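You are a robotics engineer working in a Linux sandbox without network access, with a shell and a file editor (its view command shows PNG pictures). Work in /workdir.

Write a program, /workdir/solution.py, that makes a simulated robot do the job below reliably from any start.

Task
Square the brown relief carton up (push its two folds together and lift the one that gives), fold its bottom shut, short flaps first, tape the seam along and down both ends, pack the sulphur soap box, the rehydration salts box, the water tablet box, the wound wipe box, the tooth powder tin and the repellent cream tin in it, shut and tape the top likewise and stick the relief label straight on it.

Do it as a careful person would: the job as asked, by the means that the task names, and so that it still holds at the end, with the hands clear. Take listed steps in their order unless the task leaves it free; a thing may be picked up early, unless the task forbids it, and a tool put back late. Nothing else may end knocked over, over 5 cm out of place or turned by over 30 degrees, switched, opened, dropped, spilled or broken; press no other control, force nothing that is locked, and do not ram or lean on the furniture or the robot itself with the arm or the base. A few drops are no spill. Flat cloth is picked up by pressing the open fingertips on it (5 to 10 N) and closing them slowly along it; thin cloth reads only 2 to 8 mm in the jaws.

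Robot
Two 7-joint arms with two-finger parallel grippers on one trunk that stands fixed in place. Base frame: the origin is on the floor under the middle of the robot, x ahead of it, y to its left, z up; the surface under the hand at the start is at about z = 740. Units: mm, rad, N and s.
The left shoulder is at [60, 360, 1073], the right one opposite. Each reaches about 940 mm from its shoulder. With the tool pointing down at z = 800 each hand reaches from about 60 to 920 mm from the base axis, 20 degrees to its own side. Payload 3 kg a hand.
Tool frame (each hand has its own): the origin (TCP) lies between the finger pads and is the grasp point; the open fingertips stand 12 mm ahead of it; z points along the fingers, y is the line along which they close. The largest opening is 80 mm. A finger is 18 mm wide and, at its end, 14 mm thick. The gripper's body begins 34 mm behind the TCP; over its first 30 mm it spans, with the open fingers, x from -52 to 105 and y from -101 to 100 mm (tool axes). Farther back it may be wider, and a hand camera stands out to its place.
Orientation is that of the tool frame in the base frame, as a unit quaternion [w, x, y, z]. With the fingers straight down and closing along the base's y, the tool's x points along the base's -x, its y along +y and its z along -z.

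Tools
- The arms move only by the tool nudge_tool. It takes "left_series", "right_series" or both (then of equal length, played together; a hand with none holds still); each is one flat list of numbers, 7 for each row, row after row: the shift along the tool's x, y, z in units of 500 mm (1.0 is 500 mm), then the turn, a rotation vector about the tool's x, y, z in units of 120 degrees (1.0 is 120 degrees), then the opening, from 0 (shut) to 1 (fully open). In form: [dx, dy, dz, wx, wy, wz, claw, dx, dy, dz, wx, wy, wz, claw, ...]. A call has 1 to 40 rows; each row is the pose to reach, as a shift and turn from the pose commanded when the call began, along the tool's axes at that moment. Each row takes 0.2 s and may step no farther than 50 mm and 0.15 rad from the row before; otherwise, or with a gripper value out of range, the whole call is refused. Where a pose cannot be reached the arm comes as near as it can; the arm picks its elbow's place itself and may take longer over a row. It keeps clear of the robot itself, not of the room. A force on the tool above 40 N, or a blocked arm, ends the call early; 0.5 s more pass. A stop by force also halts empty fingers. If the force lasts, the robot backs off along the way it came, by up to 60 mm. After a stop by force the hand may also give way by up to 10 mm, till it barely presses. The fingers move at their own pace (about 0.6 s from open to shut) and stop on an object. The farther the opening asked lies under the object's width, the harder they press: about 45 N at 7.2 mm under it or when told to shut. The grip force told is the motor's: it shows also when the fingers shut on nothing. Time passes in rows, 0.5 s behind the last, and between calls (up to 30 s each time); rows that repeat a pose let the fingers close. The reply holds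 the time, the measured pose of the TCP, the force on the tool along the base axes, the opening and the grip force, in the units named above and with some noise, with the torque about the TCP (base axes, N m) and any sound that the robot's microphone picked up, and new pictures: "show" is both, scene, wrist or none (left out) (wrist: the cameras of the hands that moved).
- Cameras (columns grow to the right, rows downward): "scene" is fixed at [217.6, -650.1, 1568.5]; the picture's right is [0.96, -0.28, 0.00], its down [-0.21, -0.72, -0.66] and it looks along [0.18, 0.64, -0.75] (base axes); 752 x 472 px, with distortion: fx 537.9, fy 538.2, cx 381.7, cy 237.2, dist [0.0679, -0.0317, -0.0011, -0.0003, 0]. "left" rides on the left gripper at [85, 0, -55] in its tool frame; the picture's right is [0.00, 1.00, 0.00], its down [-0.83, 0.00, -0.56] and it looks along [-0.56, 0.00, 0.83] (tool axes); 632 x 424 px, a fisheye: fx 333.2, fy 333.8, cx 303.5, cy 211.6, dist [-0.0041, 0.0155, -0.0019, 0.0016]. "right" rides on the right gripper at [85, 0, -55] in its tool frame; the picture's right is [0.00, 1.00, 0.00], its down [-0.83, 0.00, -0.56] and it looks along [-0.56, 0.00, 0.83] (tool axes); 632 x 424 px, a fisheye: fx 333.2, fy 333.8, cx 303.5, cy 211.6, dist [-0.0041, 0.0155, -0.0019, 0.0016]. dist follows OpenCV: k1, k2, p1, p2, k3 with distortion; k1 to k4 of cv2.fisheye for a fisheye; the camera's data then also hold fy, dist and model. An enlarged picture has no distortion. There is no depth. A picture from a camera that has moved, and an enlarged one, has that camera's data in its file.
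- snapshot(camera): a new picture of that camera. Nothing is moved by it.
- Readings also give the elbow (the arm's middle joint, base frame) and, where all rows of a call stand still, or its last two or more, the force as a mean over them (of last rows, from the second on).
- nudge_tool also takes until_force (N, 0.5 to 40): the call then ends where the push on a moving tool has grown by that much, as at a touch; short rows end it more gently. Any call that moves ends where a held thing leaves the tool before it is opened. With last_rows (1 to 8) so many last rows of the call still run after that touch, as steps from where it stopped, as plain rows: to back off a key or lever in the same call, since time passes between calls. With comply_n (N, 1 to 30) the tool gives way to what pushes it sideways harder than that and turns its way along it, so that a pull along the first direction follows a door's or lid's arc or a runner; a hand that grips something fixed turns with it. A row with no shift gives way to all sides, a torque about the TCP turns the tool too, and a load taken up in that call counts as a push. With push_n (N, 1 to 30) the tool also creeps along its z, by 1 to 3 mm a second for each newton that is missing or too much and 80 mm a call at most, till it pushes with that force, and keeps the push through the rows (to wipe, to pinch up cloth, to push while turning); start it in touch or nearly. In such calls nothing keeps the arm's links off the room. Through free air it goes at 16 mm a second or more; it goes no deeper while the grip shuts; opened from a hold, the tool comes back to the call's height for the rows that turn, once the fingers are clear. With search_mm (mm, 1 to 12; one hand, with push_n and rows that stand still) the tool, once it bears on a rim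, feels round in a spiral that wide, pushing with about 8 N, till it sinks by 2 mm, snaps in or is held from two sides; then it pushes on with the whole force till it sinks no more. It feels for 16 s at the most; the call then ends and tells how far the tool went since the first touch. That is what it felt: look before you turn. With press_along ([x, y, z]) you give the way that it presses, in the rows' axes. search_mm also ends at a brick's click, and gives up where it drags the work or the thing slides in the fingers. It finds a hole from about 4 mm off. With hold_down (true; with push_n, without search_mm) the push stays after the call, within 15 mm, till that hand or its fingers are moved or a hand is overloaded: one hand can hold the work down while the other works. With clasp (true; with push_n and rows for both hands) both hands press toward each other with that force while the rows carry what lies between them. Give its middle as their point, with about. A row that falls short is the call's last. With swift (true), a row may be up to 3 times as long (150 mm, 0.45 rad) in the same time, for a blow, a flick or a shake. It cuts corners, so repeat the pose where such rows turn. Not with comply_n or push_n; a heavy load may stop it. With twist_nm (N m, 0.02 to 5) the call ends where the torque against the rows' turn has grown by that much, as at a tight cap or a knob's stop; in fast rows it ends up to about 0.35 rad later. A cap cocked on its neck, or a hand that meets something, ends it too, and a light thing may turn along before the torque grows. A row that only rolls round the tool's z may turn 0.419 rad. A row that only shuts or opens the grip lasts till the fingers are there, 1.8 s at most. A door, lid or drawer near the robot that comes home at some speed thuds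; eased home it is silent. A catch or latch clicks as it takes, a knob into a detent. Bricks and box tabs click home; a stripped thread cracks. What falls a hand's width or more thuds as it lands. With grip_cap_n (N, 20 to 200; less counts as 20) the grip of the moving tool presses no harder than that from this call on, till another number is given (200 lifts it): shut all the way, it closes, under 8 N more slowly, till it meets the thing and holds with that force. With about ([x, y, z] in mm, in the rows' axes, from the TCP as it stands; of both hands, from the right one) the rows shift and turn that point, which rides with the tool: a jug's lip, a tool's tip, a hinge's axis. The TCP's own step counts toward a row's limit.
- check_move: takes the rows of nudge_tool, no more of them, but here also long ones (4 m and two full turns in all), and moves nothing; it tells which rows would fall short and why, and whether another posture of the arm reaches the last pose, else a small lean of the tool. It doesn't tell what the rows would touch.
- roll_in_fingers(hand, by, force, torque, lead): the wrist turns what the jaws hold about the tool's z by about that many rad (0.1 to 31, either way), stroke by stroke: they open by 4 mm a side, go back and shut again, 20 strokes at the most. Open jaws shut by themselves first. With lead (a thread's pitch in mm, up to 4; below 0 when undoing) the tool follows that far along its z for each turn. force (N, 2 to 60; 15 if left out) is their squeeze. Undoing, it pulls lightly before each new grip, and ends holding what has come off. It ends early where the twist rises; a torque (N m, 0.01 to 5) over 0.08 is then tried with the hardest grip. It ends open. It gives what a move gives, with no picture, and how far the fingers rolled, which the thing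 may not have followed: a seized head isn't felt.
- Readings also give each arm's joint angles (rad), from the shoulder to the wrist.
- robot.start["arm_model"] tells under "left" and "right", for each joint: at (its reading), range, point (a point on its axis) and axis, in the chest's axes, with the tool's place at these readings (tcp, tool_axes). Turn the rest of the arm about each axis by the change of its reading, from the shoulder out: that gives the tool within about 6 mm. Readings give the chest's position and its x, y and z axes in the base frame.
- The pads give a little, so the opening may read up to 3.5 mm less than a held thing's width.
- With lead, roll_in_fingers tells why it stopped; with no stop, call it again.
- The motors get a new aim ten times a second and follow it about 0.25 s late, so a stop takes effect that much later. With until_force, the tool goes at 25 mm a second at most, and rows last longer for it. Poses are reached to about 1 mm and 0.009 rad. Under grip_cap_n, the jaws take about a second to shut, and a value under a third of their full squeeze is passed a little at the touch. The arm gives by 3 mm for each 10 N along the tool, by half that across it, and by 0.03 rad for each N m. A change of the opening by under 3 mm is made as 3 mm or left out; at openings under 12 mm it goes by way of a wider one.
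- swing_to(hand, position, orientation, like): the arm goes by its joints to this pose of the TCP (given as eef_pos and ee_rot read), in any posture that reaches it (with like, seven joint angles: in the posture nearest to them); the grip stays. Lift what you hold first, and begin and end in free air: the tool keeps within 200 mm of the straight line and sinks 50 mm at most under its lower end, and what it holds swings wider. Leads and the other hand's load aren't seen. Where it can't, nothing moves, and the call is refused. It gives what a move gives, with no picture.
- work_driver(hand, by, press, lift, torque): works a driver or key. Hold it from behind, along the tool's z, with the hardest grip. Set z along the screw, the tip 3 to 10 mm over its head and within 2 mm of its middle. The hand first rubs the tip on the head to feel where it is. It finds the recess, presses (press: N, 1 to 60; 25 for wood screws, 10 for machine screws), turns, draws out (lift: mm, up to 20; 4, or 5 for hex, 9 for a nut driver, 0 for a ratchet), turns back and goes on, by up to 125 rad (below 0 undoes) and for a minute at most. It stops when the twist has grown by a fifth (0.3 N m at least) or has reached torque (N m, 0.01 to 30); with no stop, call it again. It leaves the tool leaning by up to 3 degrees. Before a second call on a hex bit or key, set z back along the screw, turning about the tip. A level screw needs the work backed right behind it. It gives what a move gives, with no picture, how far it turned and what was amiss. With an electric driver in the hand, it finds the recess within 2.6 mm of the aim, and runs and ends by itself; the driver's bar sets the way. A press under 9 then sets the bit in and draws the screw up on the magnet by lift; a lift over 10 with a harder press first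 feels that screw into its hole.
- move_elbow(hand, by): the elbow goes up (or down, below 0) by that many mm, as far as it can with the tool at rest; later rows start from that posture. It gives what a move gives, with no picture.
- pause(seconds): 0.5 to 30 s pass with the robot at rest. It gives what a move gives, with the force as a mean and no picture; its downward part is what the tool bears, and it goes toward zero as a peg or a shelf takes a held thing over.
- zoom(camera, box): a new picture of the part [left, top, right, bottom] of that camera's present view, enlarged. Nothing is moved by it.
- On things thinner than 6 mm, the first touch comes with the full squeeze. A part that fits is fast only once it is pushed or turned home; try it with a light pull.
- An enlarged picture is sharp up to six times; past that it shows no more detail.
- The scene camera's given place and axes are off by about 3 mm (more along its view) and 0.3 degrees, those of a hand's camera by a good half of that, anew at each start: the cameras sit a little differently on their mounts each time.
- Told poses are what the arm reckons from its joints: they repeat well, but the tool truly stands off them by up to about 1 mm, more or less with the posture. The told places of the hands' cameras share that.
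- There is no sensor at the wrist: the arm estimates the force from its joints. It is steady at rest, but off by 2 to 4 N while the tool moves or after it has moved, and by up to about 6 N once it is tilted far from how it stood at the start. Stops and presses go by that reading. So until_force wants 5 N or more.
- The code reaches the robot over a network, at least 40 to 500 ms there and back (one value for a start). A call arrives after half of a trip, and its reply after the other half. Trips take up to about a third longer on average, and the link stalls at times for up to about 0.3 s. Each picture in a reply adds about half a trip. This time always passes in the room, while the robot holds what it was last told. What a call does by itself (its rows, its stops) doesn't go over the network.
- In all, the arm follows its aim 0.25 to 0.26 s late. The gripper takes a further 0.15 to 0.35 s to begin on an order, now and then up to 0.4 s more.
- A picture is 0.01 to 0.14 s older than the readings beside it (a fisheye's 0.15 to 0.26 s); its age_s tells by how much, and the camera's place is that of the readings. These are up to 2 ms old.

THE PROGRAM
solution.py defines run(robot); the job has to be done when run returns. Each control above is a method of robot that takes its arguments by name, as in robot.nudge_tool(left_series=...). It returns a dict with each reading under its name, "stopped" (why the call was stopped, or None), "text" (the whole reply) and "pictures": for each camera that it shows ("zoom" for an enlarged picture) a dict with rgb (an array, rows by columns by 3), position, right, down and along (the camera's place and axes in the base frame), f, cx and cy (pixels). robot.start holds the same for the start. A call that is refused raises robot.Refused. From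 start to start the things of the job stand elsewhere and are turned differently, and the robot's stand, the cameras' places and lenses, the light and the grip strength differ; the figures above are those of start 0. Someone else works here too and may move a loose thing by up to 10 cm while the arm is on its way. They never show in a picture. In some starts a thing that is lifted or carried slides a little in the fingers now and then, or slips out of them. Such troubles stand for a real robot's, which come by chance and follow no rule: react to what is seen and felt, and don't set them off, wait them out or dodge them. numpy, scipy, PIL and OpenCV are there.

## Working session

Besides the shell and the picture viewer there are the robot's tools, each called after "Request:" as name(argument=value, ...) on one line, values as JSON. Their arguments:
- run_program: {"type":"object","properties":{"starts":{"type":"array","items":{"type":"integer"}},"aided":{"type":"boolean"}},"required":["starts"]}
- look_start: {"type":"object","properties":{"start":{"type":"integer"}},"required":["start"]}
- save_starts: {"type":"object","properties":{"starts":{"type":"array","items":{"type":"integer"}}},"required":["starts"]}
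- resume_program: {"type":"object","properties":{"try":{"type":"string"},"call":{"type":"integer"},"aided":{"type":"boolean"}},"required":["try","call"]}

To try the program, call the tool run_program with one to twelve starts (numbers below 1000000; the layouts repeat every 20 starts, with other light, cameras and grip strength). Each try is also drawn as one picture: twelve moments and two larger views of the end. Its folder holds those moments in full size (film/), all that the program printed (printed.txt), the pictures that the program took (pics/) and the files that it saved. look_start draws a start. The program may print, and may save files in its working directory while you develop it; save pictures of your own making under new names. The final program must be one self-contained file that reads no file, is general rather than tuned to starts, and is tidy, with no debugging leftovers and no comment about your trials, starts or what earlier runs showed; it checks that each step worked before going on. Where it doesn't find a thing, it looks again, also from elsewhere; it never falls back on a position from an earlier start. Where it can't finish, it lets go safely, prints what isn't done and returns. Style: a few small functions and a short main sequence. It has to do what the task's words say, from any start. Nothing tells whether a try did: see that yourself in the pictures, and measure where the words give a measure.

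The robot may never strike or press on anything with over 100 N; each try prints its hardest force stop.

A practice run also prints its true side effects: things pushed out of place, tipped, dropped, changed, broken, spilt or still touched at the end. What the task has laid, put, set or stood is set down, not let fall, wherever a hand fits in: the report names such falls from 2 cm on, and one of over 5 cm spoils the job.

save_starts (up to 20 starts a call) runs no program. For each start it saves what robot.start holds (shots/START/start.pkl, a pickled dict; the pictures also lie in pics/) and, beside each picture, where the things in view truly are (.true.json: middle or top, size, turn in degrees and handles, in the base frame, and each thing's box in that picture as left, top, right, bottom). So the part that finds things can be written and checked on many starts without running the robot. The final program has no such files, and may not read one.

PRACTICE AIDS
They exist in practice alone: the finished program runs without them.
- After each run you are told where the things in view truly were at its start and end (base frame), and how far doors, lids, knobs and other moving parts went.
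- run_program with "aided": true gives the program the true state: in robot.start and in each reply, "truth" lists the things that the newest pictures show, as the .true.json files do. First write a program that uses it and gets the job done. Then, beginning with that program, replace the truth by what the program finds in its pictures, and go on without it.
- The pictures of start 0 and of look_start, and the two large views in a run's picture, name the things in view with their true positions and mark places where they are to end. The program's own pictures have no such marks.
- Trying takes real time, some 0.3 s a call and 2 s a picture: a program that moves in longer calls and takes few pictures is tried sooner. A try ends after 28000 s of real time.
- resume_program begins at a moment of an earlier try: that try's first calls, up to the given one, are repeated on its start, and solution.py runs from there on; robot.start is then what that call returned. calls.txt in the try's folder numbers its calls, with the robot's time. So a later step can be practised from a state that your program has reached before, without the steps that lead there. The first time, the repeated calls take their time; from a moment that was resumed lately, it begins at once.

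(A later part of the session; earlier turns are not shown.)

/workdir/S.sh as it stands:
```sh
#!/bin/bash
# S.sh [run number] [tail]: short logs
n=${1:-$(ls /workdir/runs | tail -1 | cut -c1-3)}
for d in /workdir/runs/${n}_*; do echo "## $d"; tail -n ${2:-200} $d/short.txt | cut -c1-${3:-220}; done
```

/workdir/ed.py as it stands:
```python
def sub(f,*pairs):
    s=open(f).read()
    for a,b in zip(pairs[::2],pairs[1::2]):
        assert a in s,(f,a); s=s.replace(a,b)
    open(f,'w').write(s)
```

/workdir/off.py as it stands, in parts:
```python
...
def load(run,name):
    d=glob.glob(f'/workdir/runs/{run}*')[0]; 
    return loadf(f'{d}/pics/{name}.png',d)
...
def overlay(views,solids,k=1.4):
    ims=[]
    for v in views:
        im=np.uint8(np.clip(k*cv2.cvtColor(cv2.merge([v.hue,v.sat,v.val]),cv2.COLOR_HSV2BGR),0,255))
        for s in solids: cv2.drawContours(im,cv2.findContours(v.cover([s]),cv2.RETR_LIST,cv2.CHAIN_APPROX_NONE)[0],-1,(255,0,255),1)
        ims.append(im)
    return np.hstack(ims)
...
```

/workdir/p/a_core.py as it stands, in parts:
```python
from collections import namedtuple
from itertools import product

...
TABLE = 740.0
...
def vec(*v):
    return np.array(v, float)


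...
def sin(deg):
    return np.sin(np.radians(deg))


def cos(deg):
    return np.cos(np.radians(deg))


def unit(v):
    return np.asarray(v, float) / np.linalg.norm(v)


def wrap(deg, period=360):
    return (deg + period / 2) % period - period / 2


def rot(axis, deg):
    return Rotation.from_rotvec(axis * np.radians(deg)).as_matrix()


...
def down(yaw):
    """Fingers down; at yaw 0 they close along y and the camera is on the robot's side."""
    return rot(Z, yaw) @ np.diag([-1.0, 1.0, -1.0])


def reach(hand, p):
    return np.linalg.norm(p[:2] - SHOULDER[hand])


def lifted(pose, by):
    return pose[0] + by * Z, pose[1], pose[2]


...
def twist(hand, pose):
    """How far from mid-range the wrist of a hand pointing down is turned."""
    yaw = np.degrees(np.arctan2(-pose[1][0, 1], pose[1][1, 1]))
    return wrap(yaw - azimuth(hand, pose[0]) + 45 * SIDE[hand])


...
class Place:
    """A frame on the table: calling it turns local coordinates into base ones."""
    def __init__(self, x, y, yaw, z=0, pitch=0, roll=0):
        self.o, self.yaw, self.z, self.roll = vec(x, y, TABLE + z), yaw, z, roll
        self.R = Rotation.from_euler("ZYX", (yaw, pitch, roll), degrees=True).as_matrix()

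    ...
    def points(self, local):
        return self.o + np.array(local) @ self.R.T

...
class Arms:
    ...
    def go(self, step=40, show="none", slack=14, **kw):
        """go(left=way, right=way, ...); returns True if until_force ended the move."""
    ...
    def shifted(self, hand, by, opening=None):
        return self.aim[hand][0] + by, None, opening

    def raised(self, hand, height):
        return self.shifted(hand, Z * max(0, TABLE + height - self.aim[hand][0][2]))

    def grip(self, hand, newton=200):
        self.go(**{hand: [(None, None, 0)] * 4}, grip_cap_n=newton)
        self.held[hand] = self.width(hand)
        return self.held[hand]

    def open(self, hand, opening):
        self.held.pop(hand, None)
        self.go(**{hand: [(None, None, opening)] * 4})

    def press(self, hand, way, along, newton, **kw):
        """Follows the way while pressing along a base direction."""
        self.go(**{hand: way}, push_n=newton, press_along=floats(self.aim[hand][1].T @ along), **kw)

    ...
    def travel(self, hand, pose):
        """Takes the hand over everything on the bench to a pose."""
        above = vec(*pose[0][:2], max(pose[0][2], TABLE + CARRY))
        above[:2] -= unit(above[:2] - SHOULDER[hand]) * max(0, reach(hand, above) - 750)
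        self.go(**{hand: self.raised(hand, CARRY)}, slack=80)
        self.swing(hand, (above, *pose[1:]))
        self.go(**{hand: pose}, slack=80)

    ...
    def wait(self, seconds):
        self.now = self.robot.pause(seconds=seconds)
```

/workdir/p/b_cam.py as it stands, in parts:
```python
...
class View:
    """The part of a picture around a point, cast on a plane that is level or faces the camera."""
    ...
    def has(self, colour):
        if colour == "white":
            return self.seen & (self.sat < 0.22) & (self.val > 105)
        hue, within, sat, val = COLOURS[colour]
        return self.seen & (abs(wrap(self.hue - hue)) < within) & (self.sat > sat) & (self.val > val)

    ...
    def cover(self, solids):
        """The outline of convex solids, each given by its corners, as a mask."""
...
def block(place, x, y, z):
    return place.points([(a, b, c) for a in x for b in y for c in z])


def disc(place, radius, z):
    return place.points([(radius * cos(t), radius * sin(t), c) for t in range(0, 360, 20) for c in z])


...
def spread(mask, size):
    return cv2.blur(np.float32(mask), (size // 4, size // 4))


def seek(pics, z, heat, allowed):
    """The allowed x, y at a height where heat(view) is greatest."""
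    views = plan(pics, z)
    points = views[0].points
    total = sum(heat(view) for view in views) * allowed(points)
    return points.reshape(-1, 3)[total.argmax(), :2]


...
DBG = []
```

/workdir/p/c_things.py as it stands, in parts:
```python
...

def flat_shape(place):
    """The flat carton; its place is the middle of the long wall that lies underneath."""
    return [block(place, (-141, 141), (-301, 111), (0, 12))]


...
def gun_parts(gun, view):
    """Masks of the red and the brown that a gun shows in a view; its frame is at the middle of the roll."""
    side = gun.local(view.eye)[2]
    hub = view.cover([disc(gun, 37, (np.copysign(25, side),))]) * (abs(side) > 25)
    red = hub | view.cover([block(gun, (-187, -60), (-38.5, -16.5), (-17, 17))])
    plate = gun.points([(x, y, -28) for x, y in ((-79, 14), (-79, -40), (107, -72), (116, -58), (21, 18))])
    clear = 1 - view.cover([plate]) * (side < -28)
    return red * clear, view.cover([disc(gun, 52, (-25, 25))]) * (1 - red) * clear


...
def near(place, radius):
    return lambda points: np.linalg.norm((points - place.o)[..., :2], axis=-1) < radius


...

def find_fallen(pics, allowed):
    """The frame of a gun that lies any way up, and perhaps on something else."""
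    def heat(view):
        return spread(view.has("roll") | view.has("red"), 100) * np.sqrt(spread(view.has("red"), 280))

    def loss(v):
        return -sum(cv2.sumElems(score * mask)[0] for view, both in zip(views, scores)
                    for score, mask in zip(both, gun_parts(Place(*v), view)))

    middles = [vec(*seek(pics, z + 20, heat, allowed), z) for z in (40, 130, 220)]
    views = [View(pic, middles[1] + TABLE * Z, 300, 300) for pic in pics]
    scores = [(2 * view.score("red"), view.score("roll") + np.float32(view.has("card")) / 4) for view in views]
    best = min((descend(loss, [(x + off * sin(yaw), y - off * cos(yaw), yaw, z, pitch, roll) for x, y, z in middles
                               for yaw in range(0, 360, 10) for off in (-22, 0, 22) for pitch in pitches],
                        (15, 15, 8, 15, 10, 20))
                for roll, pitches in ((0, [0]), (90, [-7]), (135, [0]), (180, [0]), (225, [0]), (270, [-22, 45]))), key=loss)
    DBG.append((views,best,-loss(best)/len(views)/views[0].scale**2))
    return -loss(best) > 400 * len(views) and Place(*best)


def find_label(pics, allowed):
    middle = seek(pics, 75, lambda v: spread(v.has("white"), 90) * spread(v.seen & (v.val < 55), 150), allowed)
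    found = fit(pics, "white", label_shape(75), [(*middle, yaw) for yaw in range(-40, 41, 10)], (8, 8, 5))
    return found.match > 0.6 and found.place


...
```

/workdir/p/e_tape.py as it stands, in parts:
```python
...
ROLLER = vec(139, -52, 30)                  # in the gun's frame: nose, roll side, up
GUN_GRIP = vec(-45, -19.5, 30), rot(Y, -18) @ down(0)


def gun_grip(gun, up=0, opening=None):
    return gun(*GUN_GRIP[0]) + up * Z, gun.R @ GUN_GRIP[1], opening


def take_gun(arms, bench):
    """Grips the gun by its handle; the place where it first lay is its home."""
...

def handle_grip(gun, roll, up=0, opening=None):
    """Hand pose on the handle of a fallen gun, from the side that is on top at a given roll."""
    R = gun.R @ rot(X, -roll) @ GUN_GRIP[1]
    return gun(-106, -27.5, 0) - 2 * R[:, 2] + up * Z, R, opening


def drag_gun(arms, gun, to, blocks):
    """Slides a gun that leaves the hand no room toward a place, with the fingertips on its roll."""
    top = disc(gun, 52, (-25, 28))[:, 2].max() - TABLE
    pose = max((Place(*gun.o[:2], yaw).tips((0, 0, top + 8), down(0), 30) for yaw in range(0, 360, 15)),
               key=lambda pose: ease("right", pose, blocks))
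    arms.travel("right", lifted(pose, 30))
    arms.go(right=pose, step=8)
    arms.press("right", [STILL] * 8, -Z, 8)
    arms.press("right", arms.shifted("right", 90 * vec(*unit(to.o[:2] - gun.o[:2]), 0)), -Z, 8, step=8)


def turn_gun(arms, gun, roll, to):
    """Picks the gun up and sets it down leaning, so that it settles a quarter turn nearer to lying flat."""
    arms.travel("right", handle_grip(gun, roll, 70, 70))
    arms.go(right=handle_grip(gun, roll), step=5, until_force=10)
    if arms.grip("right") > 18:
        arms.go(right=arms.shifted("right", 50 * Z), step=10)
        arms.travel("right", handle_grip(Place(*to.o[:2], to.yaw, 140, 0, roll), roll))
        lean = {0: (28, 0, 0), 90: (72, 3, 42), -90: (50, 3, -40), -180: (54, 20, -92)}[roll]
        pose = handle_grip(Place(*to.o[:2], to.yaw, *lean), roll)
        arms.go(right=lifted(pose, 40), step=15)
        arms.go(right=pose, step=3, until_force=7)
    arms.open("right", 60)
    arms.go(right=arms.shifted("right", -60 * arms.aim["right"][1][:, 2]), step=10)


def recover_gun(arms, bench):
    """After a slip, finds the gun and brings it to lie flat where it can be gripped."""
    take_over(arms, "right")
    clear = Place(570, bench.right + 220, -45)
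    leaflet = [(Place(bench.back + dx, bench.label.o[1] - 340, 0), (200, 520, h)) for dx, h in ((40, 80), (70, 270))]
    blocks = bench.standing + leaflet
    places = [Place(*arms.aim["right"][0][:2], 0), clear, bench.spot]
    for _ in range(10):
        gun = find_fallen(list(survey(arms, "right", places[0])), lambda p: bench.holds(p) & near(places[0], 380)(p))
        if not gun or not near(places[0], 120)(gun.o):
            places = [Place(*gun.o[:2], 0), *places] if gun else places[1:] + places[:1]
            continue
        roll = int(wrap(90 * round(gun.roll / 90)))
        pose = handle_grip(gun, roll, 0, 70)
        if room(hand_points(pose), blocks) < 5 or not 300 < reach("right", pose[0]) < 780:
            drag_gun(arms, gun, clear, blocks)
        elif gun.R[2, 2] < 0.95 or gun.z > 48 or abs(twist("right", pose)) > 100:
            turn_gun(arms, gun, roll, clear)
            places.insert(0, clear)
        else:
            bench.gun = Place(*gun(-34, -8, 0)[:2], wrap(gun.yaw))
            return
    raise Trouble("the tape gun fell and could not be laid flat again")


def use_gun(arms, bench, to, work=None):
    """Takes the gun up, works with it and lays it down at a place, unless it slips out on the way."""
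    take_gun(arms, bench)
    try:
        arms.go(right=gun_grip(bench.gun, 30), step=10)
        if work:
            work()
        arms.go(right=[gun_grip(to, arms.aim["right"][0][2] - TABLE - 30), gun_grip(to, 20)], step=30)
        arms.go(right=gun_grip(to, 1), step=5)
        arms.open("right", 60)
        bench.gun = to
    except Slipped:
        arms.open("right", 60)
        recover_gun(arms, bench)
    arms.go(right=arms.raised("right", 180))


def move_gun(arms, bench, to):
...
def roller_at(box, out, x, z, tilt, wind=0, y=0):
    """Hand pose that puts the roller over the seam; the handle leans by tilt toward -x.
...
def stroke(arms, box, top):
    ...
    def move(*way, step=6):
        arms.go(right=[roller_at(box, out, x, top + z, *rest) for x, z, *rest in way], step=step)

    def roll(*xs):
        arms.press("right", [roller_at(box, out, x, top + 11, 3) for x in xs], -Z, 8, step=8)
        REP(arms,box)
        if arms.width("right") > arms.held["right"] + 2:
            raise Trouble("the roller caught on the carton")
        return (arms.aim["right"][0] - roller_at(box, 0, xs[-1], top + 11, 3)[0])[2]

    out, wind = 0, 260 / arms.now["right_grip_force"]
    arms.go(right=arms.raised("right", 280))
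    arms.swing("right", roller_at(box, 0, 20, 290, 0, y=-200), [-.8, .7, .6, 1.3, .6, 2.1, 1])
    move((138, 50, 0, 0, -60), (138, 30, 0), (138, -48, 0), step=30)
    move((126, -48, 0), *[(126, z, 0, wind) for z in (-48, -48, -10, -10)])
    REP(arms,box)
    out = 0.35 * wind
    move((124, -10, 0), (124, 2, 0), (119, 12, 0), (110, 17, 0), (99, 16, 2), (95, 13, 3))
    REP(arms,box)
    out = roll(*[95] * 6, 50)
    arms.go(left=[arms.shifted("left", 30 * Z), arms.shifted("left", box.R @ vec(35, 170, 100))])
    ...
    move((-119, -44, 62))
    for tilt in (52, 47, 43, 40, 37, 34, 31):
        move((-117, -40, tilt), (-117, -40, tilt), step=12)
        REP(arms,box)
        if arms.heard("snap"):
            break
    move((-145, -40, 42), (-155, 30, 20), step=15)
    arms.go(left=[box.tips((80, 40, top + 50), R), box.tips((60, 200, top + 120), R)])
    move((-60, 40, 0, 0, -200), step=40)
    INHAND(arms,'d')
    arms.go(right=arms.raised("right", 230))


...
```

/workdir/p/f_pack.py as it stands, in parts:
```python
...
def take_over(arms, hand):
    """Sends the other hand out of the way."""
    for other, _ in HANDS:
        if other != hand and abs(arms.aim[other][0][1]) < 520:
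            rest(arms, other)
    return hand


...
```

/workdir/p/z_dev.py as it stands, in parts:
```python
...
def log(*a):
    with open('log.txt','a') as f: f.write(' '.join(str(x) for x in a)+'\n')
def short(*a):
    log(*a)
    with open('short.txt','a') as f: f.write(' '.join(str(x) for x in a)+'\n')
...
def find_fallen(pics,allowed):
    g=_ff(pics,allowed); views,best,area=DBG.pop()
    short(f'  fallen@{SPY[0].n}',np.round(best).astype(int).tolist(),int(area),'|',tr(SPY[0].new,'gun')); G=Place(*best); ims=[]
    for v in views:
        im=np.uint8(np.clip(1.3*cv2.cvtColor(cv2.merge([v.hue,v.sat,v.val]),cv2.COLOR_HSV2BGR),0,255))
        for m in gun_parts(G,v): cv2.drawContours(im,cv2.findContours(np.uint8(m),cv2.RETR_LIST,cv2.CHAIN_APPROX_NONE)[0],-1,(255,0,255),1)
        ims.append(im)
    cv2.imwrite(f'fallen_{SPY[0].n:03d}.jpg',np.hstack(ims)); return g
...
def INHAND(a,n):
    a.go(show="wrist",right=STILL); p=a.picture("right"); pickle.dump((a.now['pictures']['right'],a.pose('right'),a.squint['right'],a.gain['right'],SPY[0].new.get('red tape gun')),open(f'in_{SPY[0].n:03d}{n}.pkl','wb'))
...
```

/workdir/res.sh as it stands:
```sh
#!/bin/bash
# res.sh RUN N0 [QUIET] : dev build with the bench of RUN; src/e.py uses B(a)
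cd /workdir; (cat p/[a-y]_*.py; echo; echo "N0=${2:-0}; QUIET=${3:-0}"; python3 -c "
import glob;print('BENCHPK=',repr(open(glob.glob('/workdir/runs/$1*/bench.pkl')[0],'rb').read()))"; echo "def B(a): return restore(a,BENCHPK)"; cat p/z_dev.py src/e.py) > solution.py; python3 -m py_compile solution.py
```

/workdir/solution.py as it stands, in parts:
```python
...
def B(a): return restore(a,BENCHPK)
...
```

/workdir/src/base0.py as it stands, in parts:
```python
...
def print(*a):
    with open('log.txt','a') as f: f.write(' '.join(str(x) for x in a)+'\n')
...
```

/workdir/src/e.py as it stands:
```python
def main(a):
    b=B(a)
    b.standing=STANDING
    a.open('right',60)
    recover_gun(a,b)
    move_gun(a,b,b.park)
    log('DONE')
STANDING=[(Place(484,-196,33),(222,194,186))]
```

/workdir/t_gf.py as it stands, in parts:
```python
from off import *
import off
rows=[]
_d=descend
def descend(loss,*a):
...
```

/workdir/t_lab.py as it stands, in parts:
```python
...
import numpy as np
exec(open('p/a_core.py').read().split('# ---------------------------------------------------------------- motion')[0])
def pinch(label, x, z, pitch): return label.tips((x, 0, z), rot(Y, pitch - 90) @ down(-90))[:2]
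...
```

View /workdir/v/m.png

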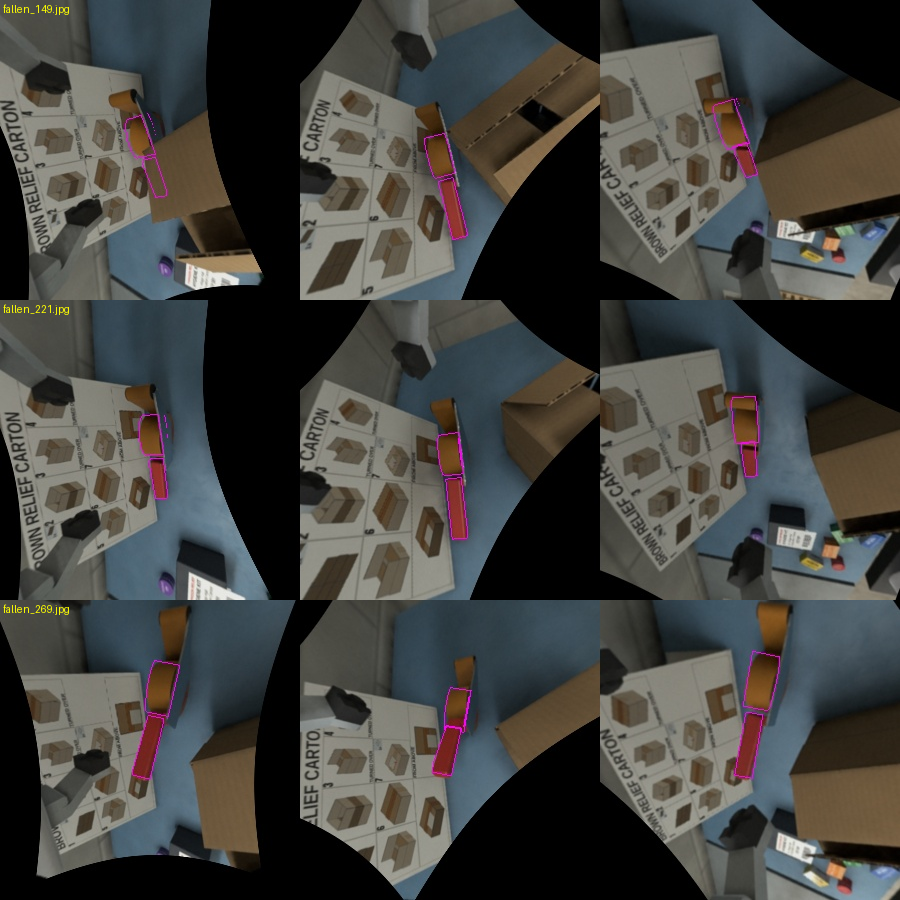

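```bash
cd /workdir && python3 - <<'E'
from ed import sub
sub('p/c_things.py','''    plate = gun.points([(x, y, -28) for x, y in ((-79, 14), (-79, -40), (107, -72), (116, -58), (21, 18))])
    clear = 1 - view.cover([plate]) * (side < -28)
    return red * clear, view.cover([disc(gun, 52, (-25, 25))]) * (1 - red) * clear
''','''    clear = 1 - view.cover([gun.points(PLATE)]) * (side < -28)
    tape = gun.points([(x, y, z) for x, y in ((40, 33), (115, -52)) for z in (-24, 24)])
    return red * clear, view.cover([disc(gun, 52, (-25, 25)), tape]) * (1 - red) * clear
''','''        return -sum(cv2.sumElems(score * mask)[0] for view, both in zip(views, scores)
                    for score, mask in zip(both, gun_parts(Place(*v), view)))
''','''        gun = Place(*v)
        sunk = max(0, TABLE - 5 - gun.points(PLATE)[:, 2].min())
        return 100 * sunk - sum(cv2.sumElems(score * mask)[0] for view, both in zip(views, scores)
                                for score, mask in zip(both, gun_parts(gun, view)))
''','''

def flat_shape(place):''','''
PLATE = [(-79, 14, -28), (-79, -40, -28), (107, -72, -28), (116, -58, -28), (21, 18, -28)]  # of the tape gun


def flat_shape(place):''','(270, [-22, 45])','(270, [-22, 20, 45])','for z in (40, 130, 220)]','for z in (30, 55, 130, 220)]','middles[1] + TABLE * Z, 300','middles[2] + TABLE * Z, 300')
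sub('p/e_tape.py','''    arms.press("right", arms.shifted("right", 90 * vec(*unit(to.o[:2] - gun.o[:2]), 0)), -Z, 8, step=8)''',
'''    arms.press("right", arms.shifted("right", 130 * vec(*unit(to.o[:2] - gun.o[:2]), 0)), -Z, 10, step=8)''',
'roller_at(box, 0, 20, 290, 0, y=-200)','roller_at(box, 0, 20, top + 70, 0, y=-200)','''    arms.go(right=arms.raised("right", 280))
''','''    arms.go(right=arms.raised("right", 260))
''','''    move((-60, 40, 0, 0, -200), step=40)
    INHAND(arms,'d')
    arms.go(right=arms.raised("right", 230))
''','''    move((-150, 30, 10, 0, -190), (-170, 50 - top, 0, 0, -260), step=40)
''','''        arms.go(right=[gun_grip(to, arms.aim["right"][0][2] - TABLE - 30), gun_grip(to, 20)], step=30)''',
'''        arms.go(right=[gun_grip(to, 120 if work else 30), gun_grip(to, 20)], step=30)''','for _ in range(10):\n        gun = find_fallen','for _ in range(12):\n        gun = find_fallen')
E
cat >> off.py <<'E'
import os
def last3(run,n):
    d=glob.glob(f'/workdir/runs/{run}*')[0]; return sorted(glob.glob(d+'/pics/*_right.png'))
E
python3 t_gf.py | grep -B7 start | cut -c1-60; ls runs/106_start7/pics | grep right.png | tr '\n' ' '; grep -n "> stroke" runs/100_start4/short.txt;  grep -n "fit@.*carton" runs/100_start4/short.txt | cut -c1-70
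```

```text
   [ 628. -599.  350.   27.   -1.    4.] -2666
   [ 620. -606.   -1.   56.   -5.   91.] -7718
   [ 621. -605.   -0.   56.   -6.   92.] -7705
   [ 621. -605.   -0.   56.   -6.   92.] -7704
   [ 626. -619.   -3.   12.   -8.  252.] -5542
   [ 622. -610.   -2.   51.  -25.  265.] -5459
100_start5 6.664004325866699
   [ 385. -676.   47.   26.   -0.   -6.] -958
   [ 385. -676.   70.   28.   -2.  171.] -3093
   [ 385. -676.   70.   30.   -2.  170.] -3104
   [ 383. -674.   71.   33.   -3.  171.] -3080
   [ 383. -674.   71.   32.   -3.  170.] -3090
   [ 390. -681.   66.   19.    5.  160.] -2983
100_start7 6.929237604141235
   [ 730. -273.   59.   24.    2.  -93.] -475
   [ 669. -423.  265.   25.   -4.  180.] -4076
   [ 683. -290.   98.   15.   -4.  142.] -670
   [ 758. -276.   59.   37.    9.  162.] -611
   [ 738. -283.  272.   30.    2.  220.] -129
   [ 726. -274.   62.   28.    2.  259.] -446
100_start10 6.59318470954895
162_right.png 166_right.png 170_right.png 175_right.png 179_right.png 183_right.png 194_right.png 199_right.png 203_right.png 214_right.png 218_right.png 223_right.png 234_right.png 238_right.png 242_right.png 253_right.png 257_right.png 261_right.png 272_right.png 276_right.png 280_right.png 291_right.png 295_right.png 299_right.png 304_right.png 308_right.png 312_right.png 323_right.png 327_right.png 331_right.png 37:> stroke @111
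88:> stroke @294
3:  fit@8 carton (416,-103,12.0)  0.97 | C[419,-103,742] y-78 t0 I[380
20:  fit@39 carton (415,-105,12.0)  0.98 | C[419,-103,742] y-78 t0 I[3
21:  fit@46 carton (436,-129,-0.2)  0.98 | C[440,-127,742] y-90 t0 I[4
23:  fit@55 carton (438,-197,-0.1) [81] 0.99 | C[440,-197,742] y-90 t0
25:  fit@67 carton (513,-198,88.8) [-1, -2, -2, -1, 2] 0.96 | C[415,-1
27:  fit@72 carton (513,-197,89.0) [0, -2, 94, -1, 97] 0.97 | C[415,-1
29:  fit@80 carton (511,-199,33.5) [0, -1, 96, -1, 100] 0.98 | C[457,-
31:  fit@86 carton (510,-198,33.9) [0, 53, 92, 52, 101] 0.94 | C[457,-
33:  fit@97 carton (511,-201,34.3) [1, 94, 93, 94, 97] 0.85 | C[458,-1
46:  fit@141 carton (512,-199,33.2) [-1, 84, 91, 85, 98] 0.99 | C[457,
53:  fit@158 carton (510,-199,32.5) [1, 1, 0, 0, -1] 0.98 | C[462,-117
54:  fit@164 carton (510,-197,32.7) [1, -61, 0, -62, 0] 0.99 | C[460,-
79:  fit@253 carton (511,-197,32.8) [1, -61, 1, -61, 0] 0.89 | C[462,-
82:  fit@269 carton (509,-194,35.2) [1, 50, 97, 53, 102] 0.96 | C[455,
84:  fit@280 carton (509,-196,35.4) [1, 93, 97, 99, 89] 0.82 | C[455,-
98:  fit@325 carton (510,-196,35.8) [1, 88, 89, 91, 91] 0.99 | C[455,-
104:  fit@335 carton (497,-190,-20.5) [1, 90, 107, 94, 90] 0.99 | C[53
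```

```bash
cd /workdir && python3 - <<'E'
from ed import sub
s=open('p/c_things.py').read()
a=s.index('    def loss(v):\n        gun = Place(*v)'); b=s.index('    DBG.append((views,best')
s=s[:a]+'''    def loss(scores, v):
        gun = Place(*v)
        sunk = max(0, TABLE - 5 - gun.points(PLATE)[:, 2].min())
        return 100 * sunk - sum(cv2.sumElems(score * mask)[0] for view, both in zip(views, scores)
                                for score, mask in zip(both, gun_parts(gun, view)))

    middles = [vec(*seek(pics, z + 20, heat, allowed), z) for z in (30, 55, 130, 220)]
    views = [View(pic, middles[2] + TABLE * Z, 300, 300) for pic in pics]
    sharp = [(2 * view.score("red"), view.score("roll") + np.float32(view.has("card")) / 4) for view in views]
    soft = [[cv2.GaussianBlur(np.maximum(score, 0), (0, 0), 3) for score in both] for both in sharp]
    starts = [min(((x + off * sin(yaw), y - off * cos(yaw), yaw, z, pitch, roll) for x, y, z in middles
                   for yaw in range(0, 360, 12) for off in (-20, 0, 20)), key=partial(loss, soft))
              for roll, pitch in ((0, 0), (90, -7), (135, 0), (180, 0), (225, 0), (270, -22), (270, 35))]
    loss = partial(loss, sharp)
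    best = min((descend(loss, [start], (15, 15, 8, 15, 10, 20)) for start in starts), key=loss)
'''+s[b:]
open('p/c_things.py','w').write(s)
sub('p/a_core.py','from itertools','from functools import partial\nfrom itertools')
E
sed -i "s/^CASES=\[/CASES=[('106_start7',(175,179,183),(700,-220)),('106_start7',(304,308,312),(640,-350)),/" off.py; python3 t_gf.py | cut -c1-60
```

```text
Traceback (most recent call last):
  File "/workdir/t_gf.py", line 9, in <module>
    t=time.time(); pics=[load(run,f'{n:03d}_right') for n in ns]
                         ~~~~^^^^^^^^^^^^^^^^^^^^^^
  File "/workdir/off.py", line 8, in load
    return loadf(f'{d}/pics/{name}.png',d)
  File "/workdir/off.py", line 11, in loadf
    sq=pickle.load(open(d+'/bench.pkl','rb'))[0]
                   ~~~~^^^^^^^^^^^^^^^^^^^^^
FileNotFoundError: [Errno 2] No such file or directory: '/workdir/runs/106_start7/bench.pkl'
```

```bash
cd /workdir && cp runs/100_start7/bench.pkl runs/106_start7/; python3 t_gf.py | cut -c1-60
cat > src/drop.py <<'E'
def main(a):
    b=B(a); box=Place(*BOX); top=crease+3
    b.standing=[(box,(222,194,crease))]
    a.held={'right':22}
    take_over(a,'right')
    for i,pose in enumerate(POSES(b,box,top)):
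        try:
            if i: take_gun(a,b); a.go(right=gun_grip(b.gun,30),step=10); a.go(right=gun_grip(b.park,100))
            a.go(right=pose,slack=80)
        except Slipped: pass
        short('DROP',i,a.pose('right')[0].round())
        a.open('right',60); a.wait(1)
        recover_gun(a,b)
    move_gun(a,b,b.park)
    log('DONE')
E
(cat src/drop.py; echo "BOX=(511,-201,34.3); crease=UPTURNED
def POSES(b,box,top): return [gun_grip(b.park,120),gun_grip(b.park,240),[gun_grip(b.park,260),roller_at(box,0,-170,60,0,0,-260)],[gun_grip(b.park,260),roller_at(box,0,-100,200,0,0,-250)],gun_grip(b.park.moved(0,60,20),180)]") > src/e.py; ./res.sh 100_start4 111
```

```text
   [ 702. -224.  278.   63.  -22.  -70.] -5729
   [ 672. -200.  276.  124.  -29.  115.] -5301
   [ 672. -201.  276.  124.  -28.  115.] -5304
   [ 687. -214.  282.  102.  -19.  116.] -5089
   [495. -76. 291. 102. -34. 230.] -149
   [ 700. -226.  278.   62.  -23.  287.] -5741
   [ 710. -220.  329.   63.   45.  314.] -744
106_start7 6.410680770874023
   [ 658. -293.  253.  103.   -6.   82.] -6587
   [ 618. -375.  265.  119.   16.  112.] -10181
   [ 618. -376.  265.  118.   16.  113.] -10194
   [ 667. -332.  212.   78.  -25.  183.] -3100
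   [ 661. -222.   85.  150.  -79.  281.] -2528
   [ 629. -284.  235.  171.  -62.  295.] -574
   [ 663. -286.   77.  110.   88.  273.] 14
106_start7 6.426762104034424
   [ 629. -601.  350.   28.   -2.    4.] -2642
   [ 620. -606.   -1.   56.   -5.   91.] -7712
   [ 621. -605.   -0.   56.   -6.   92.] -7705
   [ 621. -605.   -0.   57.   -6.   92.] -7707
   [ 625. -624.  356.   15.  -10.  247.] -5629
   [ 621. -618.   -3.   47.  -23.  256.] -5561
   [ 621. -614.   -2.   53.  -25.  259.] -5505
100_start5 6.545876979827881
   [ 385. -678.   46.   26.    0.   -7.] -941
   [ 383. -674.   71.   33.   -2.  170.] -3077
   [ 389. -681.   66.   24.    7.  159.] -2982
   [ 386. -678.   69.   27.    1.  168.] -3058
   [ 389. -681.   65.   25.    9.  158.] -2960
   [ 385. -698.   62.   49.  -34.  247.] -683
   [ 385. -676.   47.   27.   -0.  356.] -927
100_start7 6.353988409042358
   [ 653. -407.  237.   93.  -23.   13.] -1086
   [ 480. -245.  164.  101. -126.  151.] -1641
   [ 667. -425.  265.   31.   -5.  182.] -4085
   [ 666. -425.  265.   34.   -6.  184.] -4060
   [ 514. -288.  172.  210.  -34.  172.] -202
   [ 526. -312.  185.  174.  -37.  204.] -965
   [ 500. -225.  274.  101.  -50.   21.] -1455
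100_start10 6.892859697341919
```

Request:
resume_program(try="100_start4", call=111, aided=true)

```text
start 4: the program ran to its end; ended at 472 s after 90 calls; force stops 0; side effects: relief carton back bottom is still touched; relief carton front bottom is still touched; picture: runs/107_start4/film.png
truly, at the start (base frame, mm): brown relief carton middle [419.0, -103.0, 742.0], turned -78.0 degrees; sulphur soap box middle [507.0, 180.0, 754.0], turned 135.0 degrees; brown relief carton inside top [380.0, -111.0, 838.0], turned -78.0 degrees; rehydration salts box middle [381.0, 215.0, 756.0], turned 175.0 degrees; water tablet box middle [541.0, 299.0, 752.0], turned 54.0 degrees; wound wipe box middle [458.0, 77.0, 755.0], turned 129.0 degrees; tooth powder tin middle [673.0, 247.0, 757.0], turned -121.0 degrees; repellent cream tin middle [759.0, 245.0, 754.0], turned -87.0 degrees; relief label middle [639.0, 122.0, 815.0], turned -83.0 degrees; brown relief carton back top flap middle [549.0, -270.0, 752.0], turned to 0.0 degrees (shut 90.0, open 0.0); brown relief carton right top flap middle [548.0, -286.0, 745.0], turned to -0.0 degrees (shut 90.0, open 0.0); brown relief carton back wall middle [457.0, -289.0, 752.0], turned to 178.0 degrees (shut 90.0, open 0.0); brown relief carton right wall middle [460.0, -304.0, 745.0], turned to 2.0 degrees (shut 90.0, open 0.0); brown relief carton front top flap middle [511.0, -84.0, 742.0], turned to 0.0 degrees (shut 90.0, open 0.0); brown relief carton left top flap middle [504.0, -70.0, 749.0], turned to 0.0 degrees (shut 90.0, open 0.0); red tape gun middle [579.0, -460.0, 769.0], turned -22.0 degrees
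truly, at the end (base frame, mm): brown relief carton middle [453.0, -110.0, 881.0], turned -148.0 degrees; sulphur soap box middle [507.0, 180.0, 754.0], turned 135.0 degrees; brown relief carton inside top [505.0, -192.0, 921.0], turned -148.0 degrees; rehydration salts box middle [381.0, 215.0, 756.0], turned 175.0 degrees; water tablet box middle [541.0, 299.0, 752.0], turned 54.0 degrees; wound wipe box middle [458.0, 77.0, 755.0], turned 129.0 degrees; tooth powder tin middle [673.0, 247.0, 757.0], turned -121.0 degrees; repellent cream tin middle [759.0, 245.0, 754.0], turned -87.0 degrees; relief label middle [639.0, 122.0, 815.0], turned -83.0 degrees; red tape gun middle [458.0, -516.0, 789.0], turned -138.0 degrees; brown relief carton back wall middle [559.0, -273.0, 881.0], turned to 89.3 degrees (shut 90.0, open 0.0); brown relief carton back top flap middle [559.0, -272.0, 788.0], turned to 0.2 degrees (shut 90.0, open 0.0); brown relief carton right wall middle [412.0, -252.0, 881.0], turned to 90.7 degrees (shut 90.0, open 0.0); brown relief carton back bottom flap middle [535.0, -235.0, 946.0], turned to 67.3 degrees (shut 90.0, open 0.0); brown relief carton right bottom flap middle [452.0, -225.0, 924.0], turned to 89.4 degrees (shut 90.0, open 0.0); brown relief carton right top flap middle [412.0, -251.0, 792.0], turned to 0.0 degrees (shut 90.0, open 0.0)
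truly, parts that move: brown relief carton back top flap turns from 90 (shut) to 0 (open) degrees: 0 at the start, 0 to 1.1 on the way, 0.2 at the end; brown relief carton right top flap turns from 90 (shut) to 0 (open) degrees: -0 at the start, -0 to -0 on the way, 0 at the end; brown relief carton back wall turns from 90 (shut) to 0 (open) degrees: 178 at the start, 45 to 178 on the way, 89.3 at the end; brown relief carton right wall turns from 90 (shut) to 0 (open) degrees: 2 at the start, 2 to 135 on the way, 90.7 at the end; brown relief carton front top flap turns from 90 (shut) to 0 (open) degrees: 0 at the start, 0 to 1.2 on the way, 1.1 at the end; brown relief carton left top flap turns from 90 (shut) to 0 (open) degrees: 0 at the start, 0 to 0 on the way, 0 at the end; brown relief carton back bottom flap turns from 90 (shut) to 0 (open) degrees: 0 at the start, 0 to 90.2 on the way, 67.3 at the end; brown relief carton right bottom flap turns from 90 (shut) to 0 (open) degrees: -0 at the start, -0 to 146 on the way, 89.4 at the end
```

```bash
cd /workdir && ./S.sh 
```

```text
## /workdir/runs/107_start4
DROP 0 [ 476. -658.  890.]
   116 TEXT ['heard: thud']
> recover_gun @117
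  fallen@129 [524, -670, 10, 28, 1, -1] 11725 | [491,-686,769] y11 t0
> take_gun @129
  fit@133 gun (491,-682,11.8)  0.97 | [491,-686,769] y11 t0
  fit@137 gun (494,-684,11.7)  0.88 | [491,-686,769] y11 t0
DROP 1 [ 476. -659. 1010.]
   144 TEXT ['heard: thud']
> recover_gun @145
  fallen@157 [555, -634, -2, 27, 1, 359] 11920 | [519,-642,769] y-1 t0
> take_gun @157
  fit@161 gun (520,-639,-0.5)  0.96 | [519,-642,769] y-1 t0
  fit@165 gun (520,-641,-0.3)  0.89 | [519,-642,769] y-1 t0
DROP 2 [ 546. -494.  984.]
> recover_gun @173
  fallen@185 [430, -542, 223, 61, -22, 275] 13276 | [458,-516,789] y-138 t90
  fallen@197 [434, -545, 224, 57, -21, 278] 10336 | [458,-516,789] y-138 t90
> turn_gun @197
200[471] r[513,-468,887] F[1,1,0] q[-1.8,-1.3,1.7,2.2,0.7,1.2,1.8] in row 4 (right hand): the arm was blocked (forearm on something outside); the commanded pose is now the measured one
   200 TEXT ['the right forearm leant on something, up to 50 N']
TROUBLE 200 stopped in row 4 (right hand): the arm was blocked (forearm on something outside); the commanded pose is now the measured one ['recover_gun:959', 'turn_gun:929', 'travel:252', 'touched:202']
```

```bash
cd /workdir && python3 - <<'E'
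from ed import sub
sub('p/c_things.py','cv2.GaussianBlur(np.maximum(score, 0), (0, 0), 3) for','cv2.GaussianBlur(np.maximum(score, 0), (0, 0), 3) - 0.3 for')
s=open('p/e_tape.py').read()
a=s.index('def handle_grip'); b=s.index('def drag_gun')
s=s[:a]+'''def handle_grip(gun, fallen):
    """Pose of the hand that has gripped the gun's handle from above as it had fallen."""
    R = rot(X, -90 * round(fallen.roll / 90)) @ rot(Y, np.clip(-fallen.pitch, -20, 20)) @ down(0)
    return gun(*vec(-108, -27.5, 0) - 3 * R[:, 2]), gun.R @ R, None


'''+s[b:]
a=s.index('def turn_gun'); b=s.index('def recover_gun')
s=s[:a]+'''def turn_gun(arms, gun, pose, to):
    """Picks the gun up and sets it down leaning, so that it settles a quarter turn nearer to lying flat."""
    arms.travel("right", lifted(pose, 70))
    arms.go(right=pose, step=5, until_force=10)
    if arms.grip("right") > 18:
        quarters = round(gun.roll / 90) % 4
        arms.go(right=arms.shifted("right", 50 * Z), step=10)
        arms.travel("right", handle_grip(Place(*to.o[:2], to.yaw, 140, 0, 90 * quarters), gun))
        pose = handle_grip(Place(*to.o[:2], to.yaw, *SET_DOWN[quarters]), gun)
        arms.go(right=lifted(pose, 40), step=15)
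        arms.go(right=pose, step=3, until_force=7)
    arms.open("right", 60)
    arms.go(right=arms.shifted("right", -60 * arms.aim["right"][1][:, 2]), step=10)


'''+s[b:]
open('p/e_tape.py','w').write(s)
sub('p/e_tape.py','''        roll = int(wrap(90 * round(gun.roll / 90)))
        pose = handle_grip(gun, roll, 0, 70)
''','''        at, R, _ = pose = handle_grip(gun, gun)
        turn = twist("right", pose)
        pose = at, rot(Z, np.clip(turn, -150, 150) - turn) @ R, 75
''','''abs(twist("right", pose)) > 100:
            turn_gun(arms, gun, roll, clear)''','''abs(turn) > 100:
            turn_gun(arms, gun, pose, clear)''','reach("right", pose[0])','reach("right", at)','''rot(Y, -18) @ down(0)
''','''rot(Y, -18) @ down(0)
SET_DOWN = (28, 0, 0), (72, 3, 42), (54, 20, -92), (50, 3, -40)     # height, pitch and roll, by quarter turns
''')
sub('p/a_core.py','''self.o, self.yaw, self.z, self.roll = vec(x, y, TABLE + z), yaw, z, roll''','''self.o, self.yaw, self.z, self.pitch, self.roll = vec(x, y, TABLE + z), yaw, z, pitch, roll''')
E
python3 t_gf.py | cut -c1-60 | awk '/start/{print best, $0; m=0; next} {v=$NF; if (v<m){m=v; best=$0}}'; ./res.sh 100_start4 111
```

```text
   [ 700. -226.  278.   62.  -23.  287.] -5741 106_start7 6.744462966918945
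   [ 622. -376.  268.  106.   23.  113.] -10117 106_start7 7.460064649581909
   [ 620. -606.   -1.   56.   -5.   91.] -7712 100_start5 6.520716905593872
   [ 385. -676.   70.   28.   -2.  171.] -3093 100_start7 6.743865966796875
   [ 670. -423.  265.   24.   -4.  181.] -4080 100_start10 6.638392925262451
```

```bash
cd /workdir && cat > t_g4.py <<'E'
from off import *
import off
pics=[load('106_start7',f'{n:03d}_right') for n in (304,308,312)]
rows=[]
_d=descend; L=[]
def descend(loss,g,s): L.append(loss); print(np.round(g[0])); return _d(loss,g,s)
off.descend=descend
g=find_fallen(pics,near(Place(640,-350,0),400))
for st in [(622,-376,268,106,23,113),(637,-353,267,54,25,275),(637,-353,267,54,48,270)]:
    v=_d(L[0],[st],(15, 15, 8, 15, 10, 20)); print(v.round(),L[0](v)); g=Place(*v)
    S=[block(g, (-187, -60), (-38.5, -16.5), (-17, 17)), disc(g, 52, (-25, 25)),g.points(PLATE),g.points([(x, y, z) for x, y in ((40, 33), (115, -52)) for z in (-24, 24)])]
    rows.append(overlay([View(p,vec(635,-340,820),180,300) for p in pics],S))
cv2.imwrite('v/m.png',np.vstack(rows))
E
python3 t_g4.py
```

```text
[ 679. -224.  252.   30.    0.    0.]
[ 653. -248.  252.  130.   -7.   90.]
[ 678. -228.  264.   30.    0.  135.]
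[ 649. -255.  228.  130.    0.  180.]
[ 717. -224.  288.   30.    0.  225.]
[ 702. -236.  264.   55.  -22.  270.]
[ 698. -230.   36.   30.   35.  270.]
[ 622. -376.  268.  106.   23.  113.] -10123.028150749742
[ 636. -356.  267.   59.   23.  279.] -12566.220104372012
[ 637. -357.  267.   60.   22.  281.] -12564.436045555281
```

View /workdir/v/m.png

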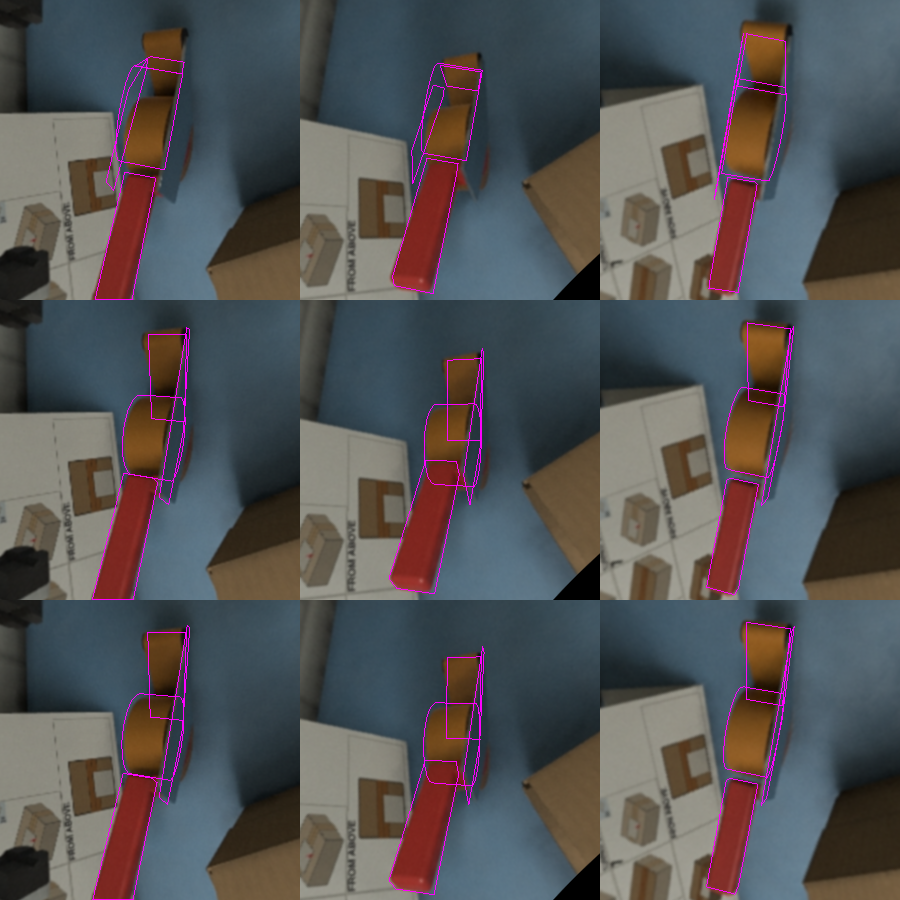

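```bash
cd /workdir && python3 - <<'E'
s=open('p/c_things.py').read()
a=s.index('def find_fallen'); b=s.index('def find_label')
s=s[:a]+'''def misfit(views, scores, v):
    gun = Place(*v)
    sunk = max(0, TABLE - 5 - gun.points(PLATE)[:, 2].min())
    return 100 * sunk - sum(cv2.sumElems(score * mask)[0] for view, both in zip(views, scores)
                            for score, mask in zip(both, gun_parts(gun, view)))


def same_handle(gun):
    """Other poses of the gun that have the handle in the same place."""
    for way, roll in product((1, -1), range(0, 360, 90)):
        yaw, pitch = gun.yaw + 90 * (1 - way), way * gun.pitch
        x, y, z = gun(*HANDLE) - Place(0, 0, yaw, 0, pitch, roll)(*HANDLE)
        yield x, y, yaw, z, pitch, roll


def find_fallen(pics, allowed):
    """The frame of a gun that lies any way up, and perhaps on something else."""
    def heat(view):
        return spread(view.has("roll") | view.has("red"), 100) * np.sqrt(spread(view.has("red"), 280))

    def best_of(starts):
        return min((descend(loss, [start], (15, 15, 8, 15, 10, 20)) for start in starts), key=loss)

    middles = [vec(*seek(pics, z + 20, heat, allowed), z) for z in (30, 55, 130, 220)]
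    views = [View(pic, middles[2] + TABLE * Z, 330, 300) for pic in pics]
    sharp = [(2 * view.score("red"), view.score("roll") + np.float32(view.has("card")) / 4) for view in views]
    soft = [[cv2.GaussianBlur(np.maximum(score, 0), (0, 0), 3) - 0.3 for score in both] for both in sharp]
    loss = partial(misfit, views, sharp)
    best = best_of(min(((x + off * sin(yaw), y - off * cos(yaw), yaw, z, pitch, roll) for x, y, z in middles
                        for yaw in range(0, 360, 12) for off in (-20, 0, 20)), key=partial(misfit, views, soft))
                   for roll, pitch in ((0, 0), (90, -7), (135, 0), (180, 0), (225, 0), (270, -22), (270, 35)))
    best = best_of([best, *same_handle(Place(*best))])
    DBG.append((views,best,-loss(best)/len(views)/views[0].scale**2))
    return -loss(best) > 300 * len(views) and Place(*best)


'''+s[b:]
s=s.replace('''PLATE = [(-79, 14, -28), (-79, -40, -28), (107, -72, -28), (116, -58, -28), (21, 18, -28)]  # of the tape gun
''','''# the tape gun's side plate and the middle of its handle, from the middle of the roll
PLATE = [(-79, 14, -28), (-79, -40, -28), (107, -72, -28), (116, -58, -28), (21, 18, -28)]
HANDLE = vec(-123.5, -27.5, 0)
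''')
open('p/c_things.py','w').write(s)
E
python3 t_gf.py | cut -c1-60 | awk '/start/{print best, $0; m=0; next} {v=$NF; if (v<m){m=v; best=$0}}'; ./res.sh 100_start4 111
```

```text
   [ 701. -224.  278.   64.  -22.  289.] -4745 106_start7 9.649135828018188
   [ 634. -356.  266.   59.   22.  278.] -10373 106_start7 10.81393814086914
   [ 621. -605.   -0.   55.   -6.   93.] -6292 100_start5 8.951914072036743
   [ 385. -677.   70.   26.   -1.  169.] -2495 100_start7 8.648720502853394
   [ 669. -425.  266.   28.   -4.  181.] -3328 100_start10 8.83517599105835
```

Request:
resume_program(try="100_start4", call=111, aided=true)

```text
start 4: the program ran to its end; ended at 846 s after 264 calls; force stops 0; side effects: none; picture: runs/108_start4/film.png
truly, at the start (base frame, mm): brown relief carton middle [419.0, -103.0, 742.0], turned -78.0 degrees; sulphur soap box middle [507.0, 180.0, 754.0], turned 135.0 degrees; brown relief carton inside top [380.0, -111.0, 838.0], turned -78.0 degrees; rehydration salts box middle [381.0, 215.0, 756.0], turned 175.0 degrees; water tablet box middle [541.0, 299.0, 752.0], turned 54.0 degrees; wound wipe box middle [458.0, 77.0, 755.0], turned 129.0 degrees; tooth powder tin middle [673.0, 247.0, 757.0], turned -121.0 degrees; repellent cream tin middle [759.0, 245.0, 754.0], turned -87.0 degrees; relief label middle [639.0, 122.0, 815.0], turned -83.0 degrees; brown relief carton back top flap middle [549.0, -270.0, 752.0], turned to 0.0 degrees (shut 90.0, open 0.0); brown relief carton right top flap middle [548.0, -286.0, 745.0], turned to -0.0 degrees (shut 90.0, open 0.0); brown relief carton back wall middle [457.0, -289.0, 752.0], turned to 178.0 degrees (shut 90.0, open 0.0); brown relief carton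 right wall middle [460.0, -304.0, 745.0], turned to 2.0 degrees (shut 90.0, open 0.0); brown relief carton front top flap middle [511.0, -84.0, 742.0], turned to 0.0 degrees (shut 90.0, open 0.0); brown relief carton left top flap middle [504.0, -70.0, 749.0], turned to 0.0 degrees (shut 90.0, open 0.0); red tape gun middle [579.0, -460.0, 769.0], turned -22.0 degrees
truly, at the end (base frame, mm): brown relief carton middle [456.0, -100.0, 881.0], turned -153.0 degrees; sulphur soap box middle [507.0, 180.0, 754.0], turned 135.0 degrees; brown relief carton inside top [500.0, -186.0, 921.0], turned -153.0 degrees; rehydration salts box middle [381.0, 215.0, 756.0], turned 175.0 degrees; water tablet box middle [541.0, 299.0, 752.0], turned 54.0 degrees; wound wipe box middle [458.0, 77.0, 755.0], turned 129.0 degrees; tooth powder tin middle [673.0, 247.0, 757.0], turned -121.0 degrees; repellent cream tin middle [759.0, 245.0, 754.0], turned -87.0 degrees; relief label middle [639.0, 122.0, 815.0], turned -83.0 degrees; red tape gun middle [520.0, -641.0, 769.0], turned 0.0 degrees; yellow hanger peg middle [457.0, 787.0, 789.0], turned -90.0 degrees; yellow hanger peg middle [413.0, 787.0, 789.0], turned -90.0 degrees; brown relief carton back wall middle [549.0, -270.0, 881.0], turned to 88.2 degrees (shut 90.0, open 0.0); yellow hanger peg middle [501.0, 787.0, 789.0], turned -90.0 degrees; brown relief carton back bottom flap middle [531.0, -235.0, 956.0], turned to 53.3 degrees (shut 90.0, open 0.0); yellow hanger peg middle [545.0, 787.0, 789.0], turned -90.0 degrees
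truly, parts that move: brown relief carton back top flap turns from 90 (shut) to 0 (open) degrees: 0 at the start, 0 to 1.5 on the way, 0.9 at the end; brown relief carton right top flap turns from 90 (shut) to 0 (open) degrees: -0 at the start, -0 to -0 on the way, 0 at the end; brown relief carton back wall turns from 90 (shut) to 0 (open) degrees: 178 at the start, 88.2 to 178 on the way, 88.2 at the end; brown relief carton right wall turns from 90 (shut) to 0 (open) degrees: 2 at the start, 2 to 91.8 on the way, 91.8 at the end; brown relief carton front top flap turns from 90 (shut) to 0 (open) degrees: 0 at the start, 0 to 1.4 on the way, 1.4 at the end; brown relief carton left top flap turns from 90 (shut) to 0 (open) degrees: 0 at the start, 0 to 0 on the way, 0 at the end; brown relief carton right bottom flap turns from 90 (shut) to 0 (open) degrees: 90 at the start, 89 to 90 on the way, 89 at the end; brown relief carton front bottom flap turns from 90 (shut) to 0 (open) degrees: 90.2 at the start, 53.3 to 90.2 on the way, 53.3 at the end
```

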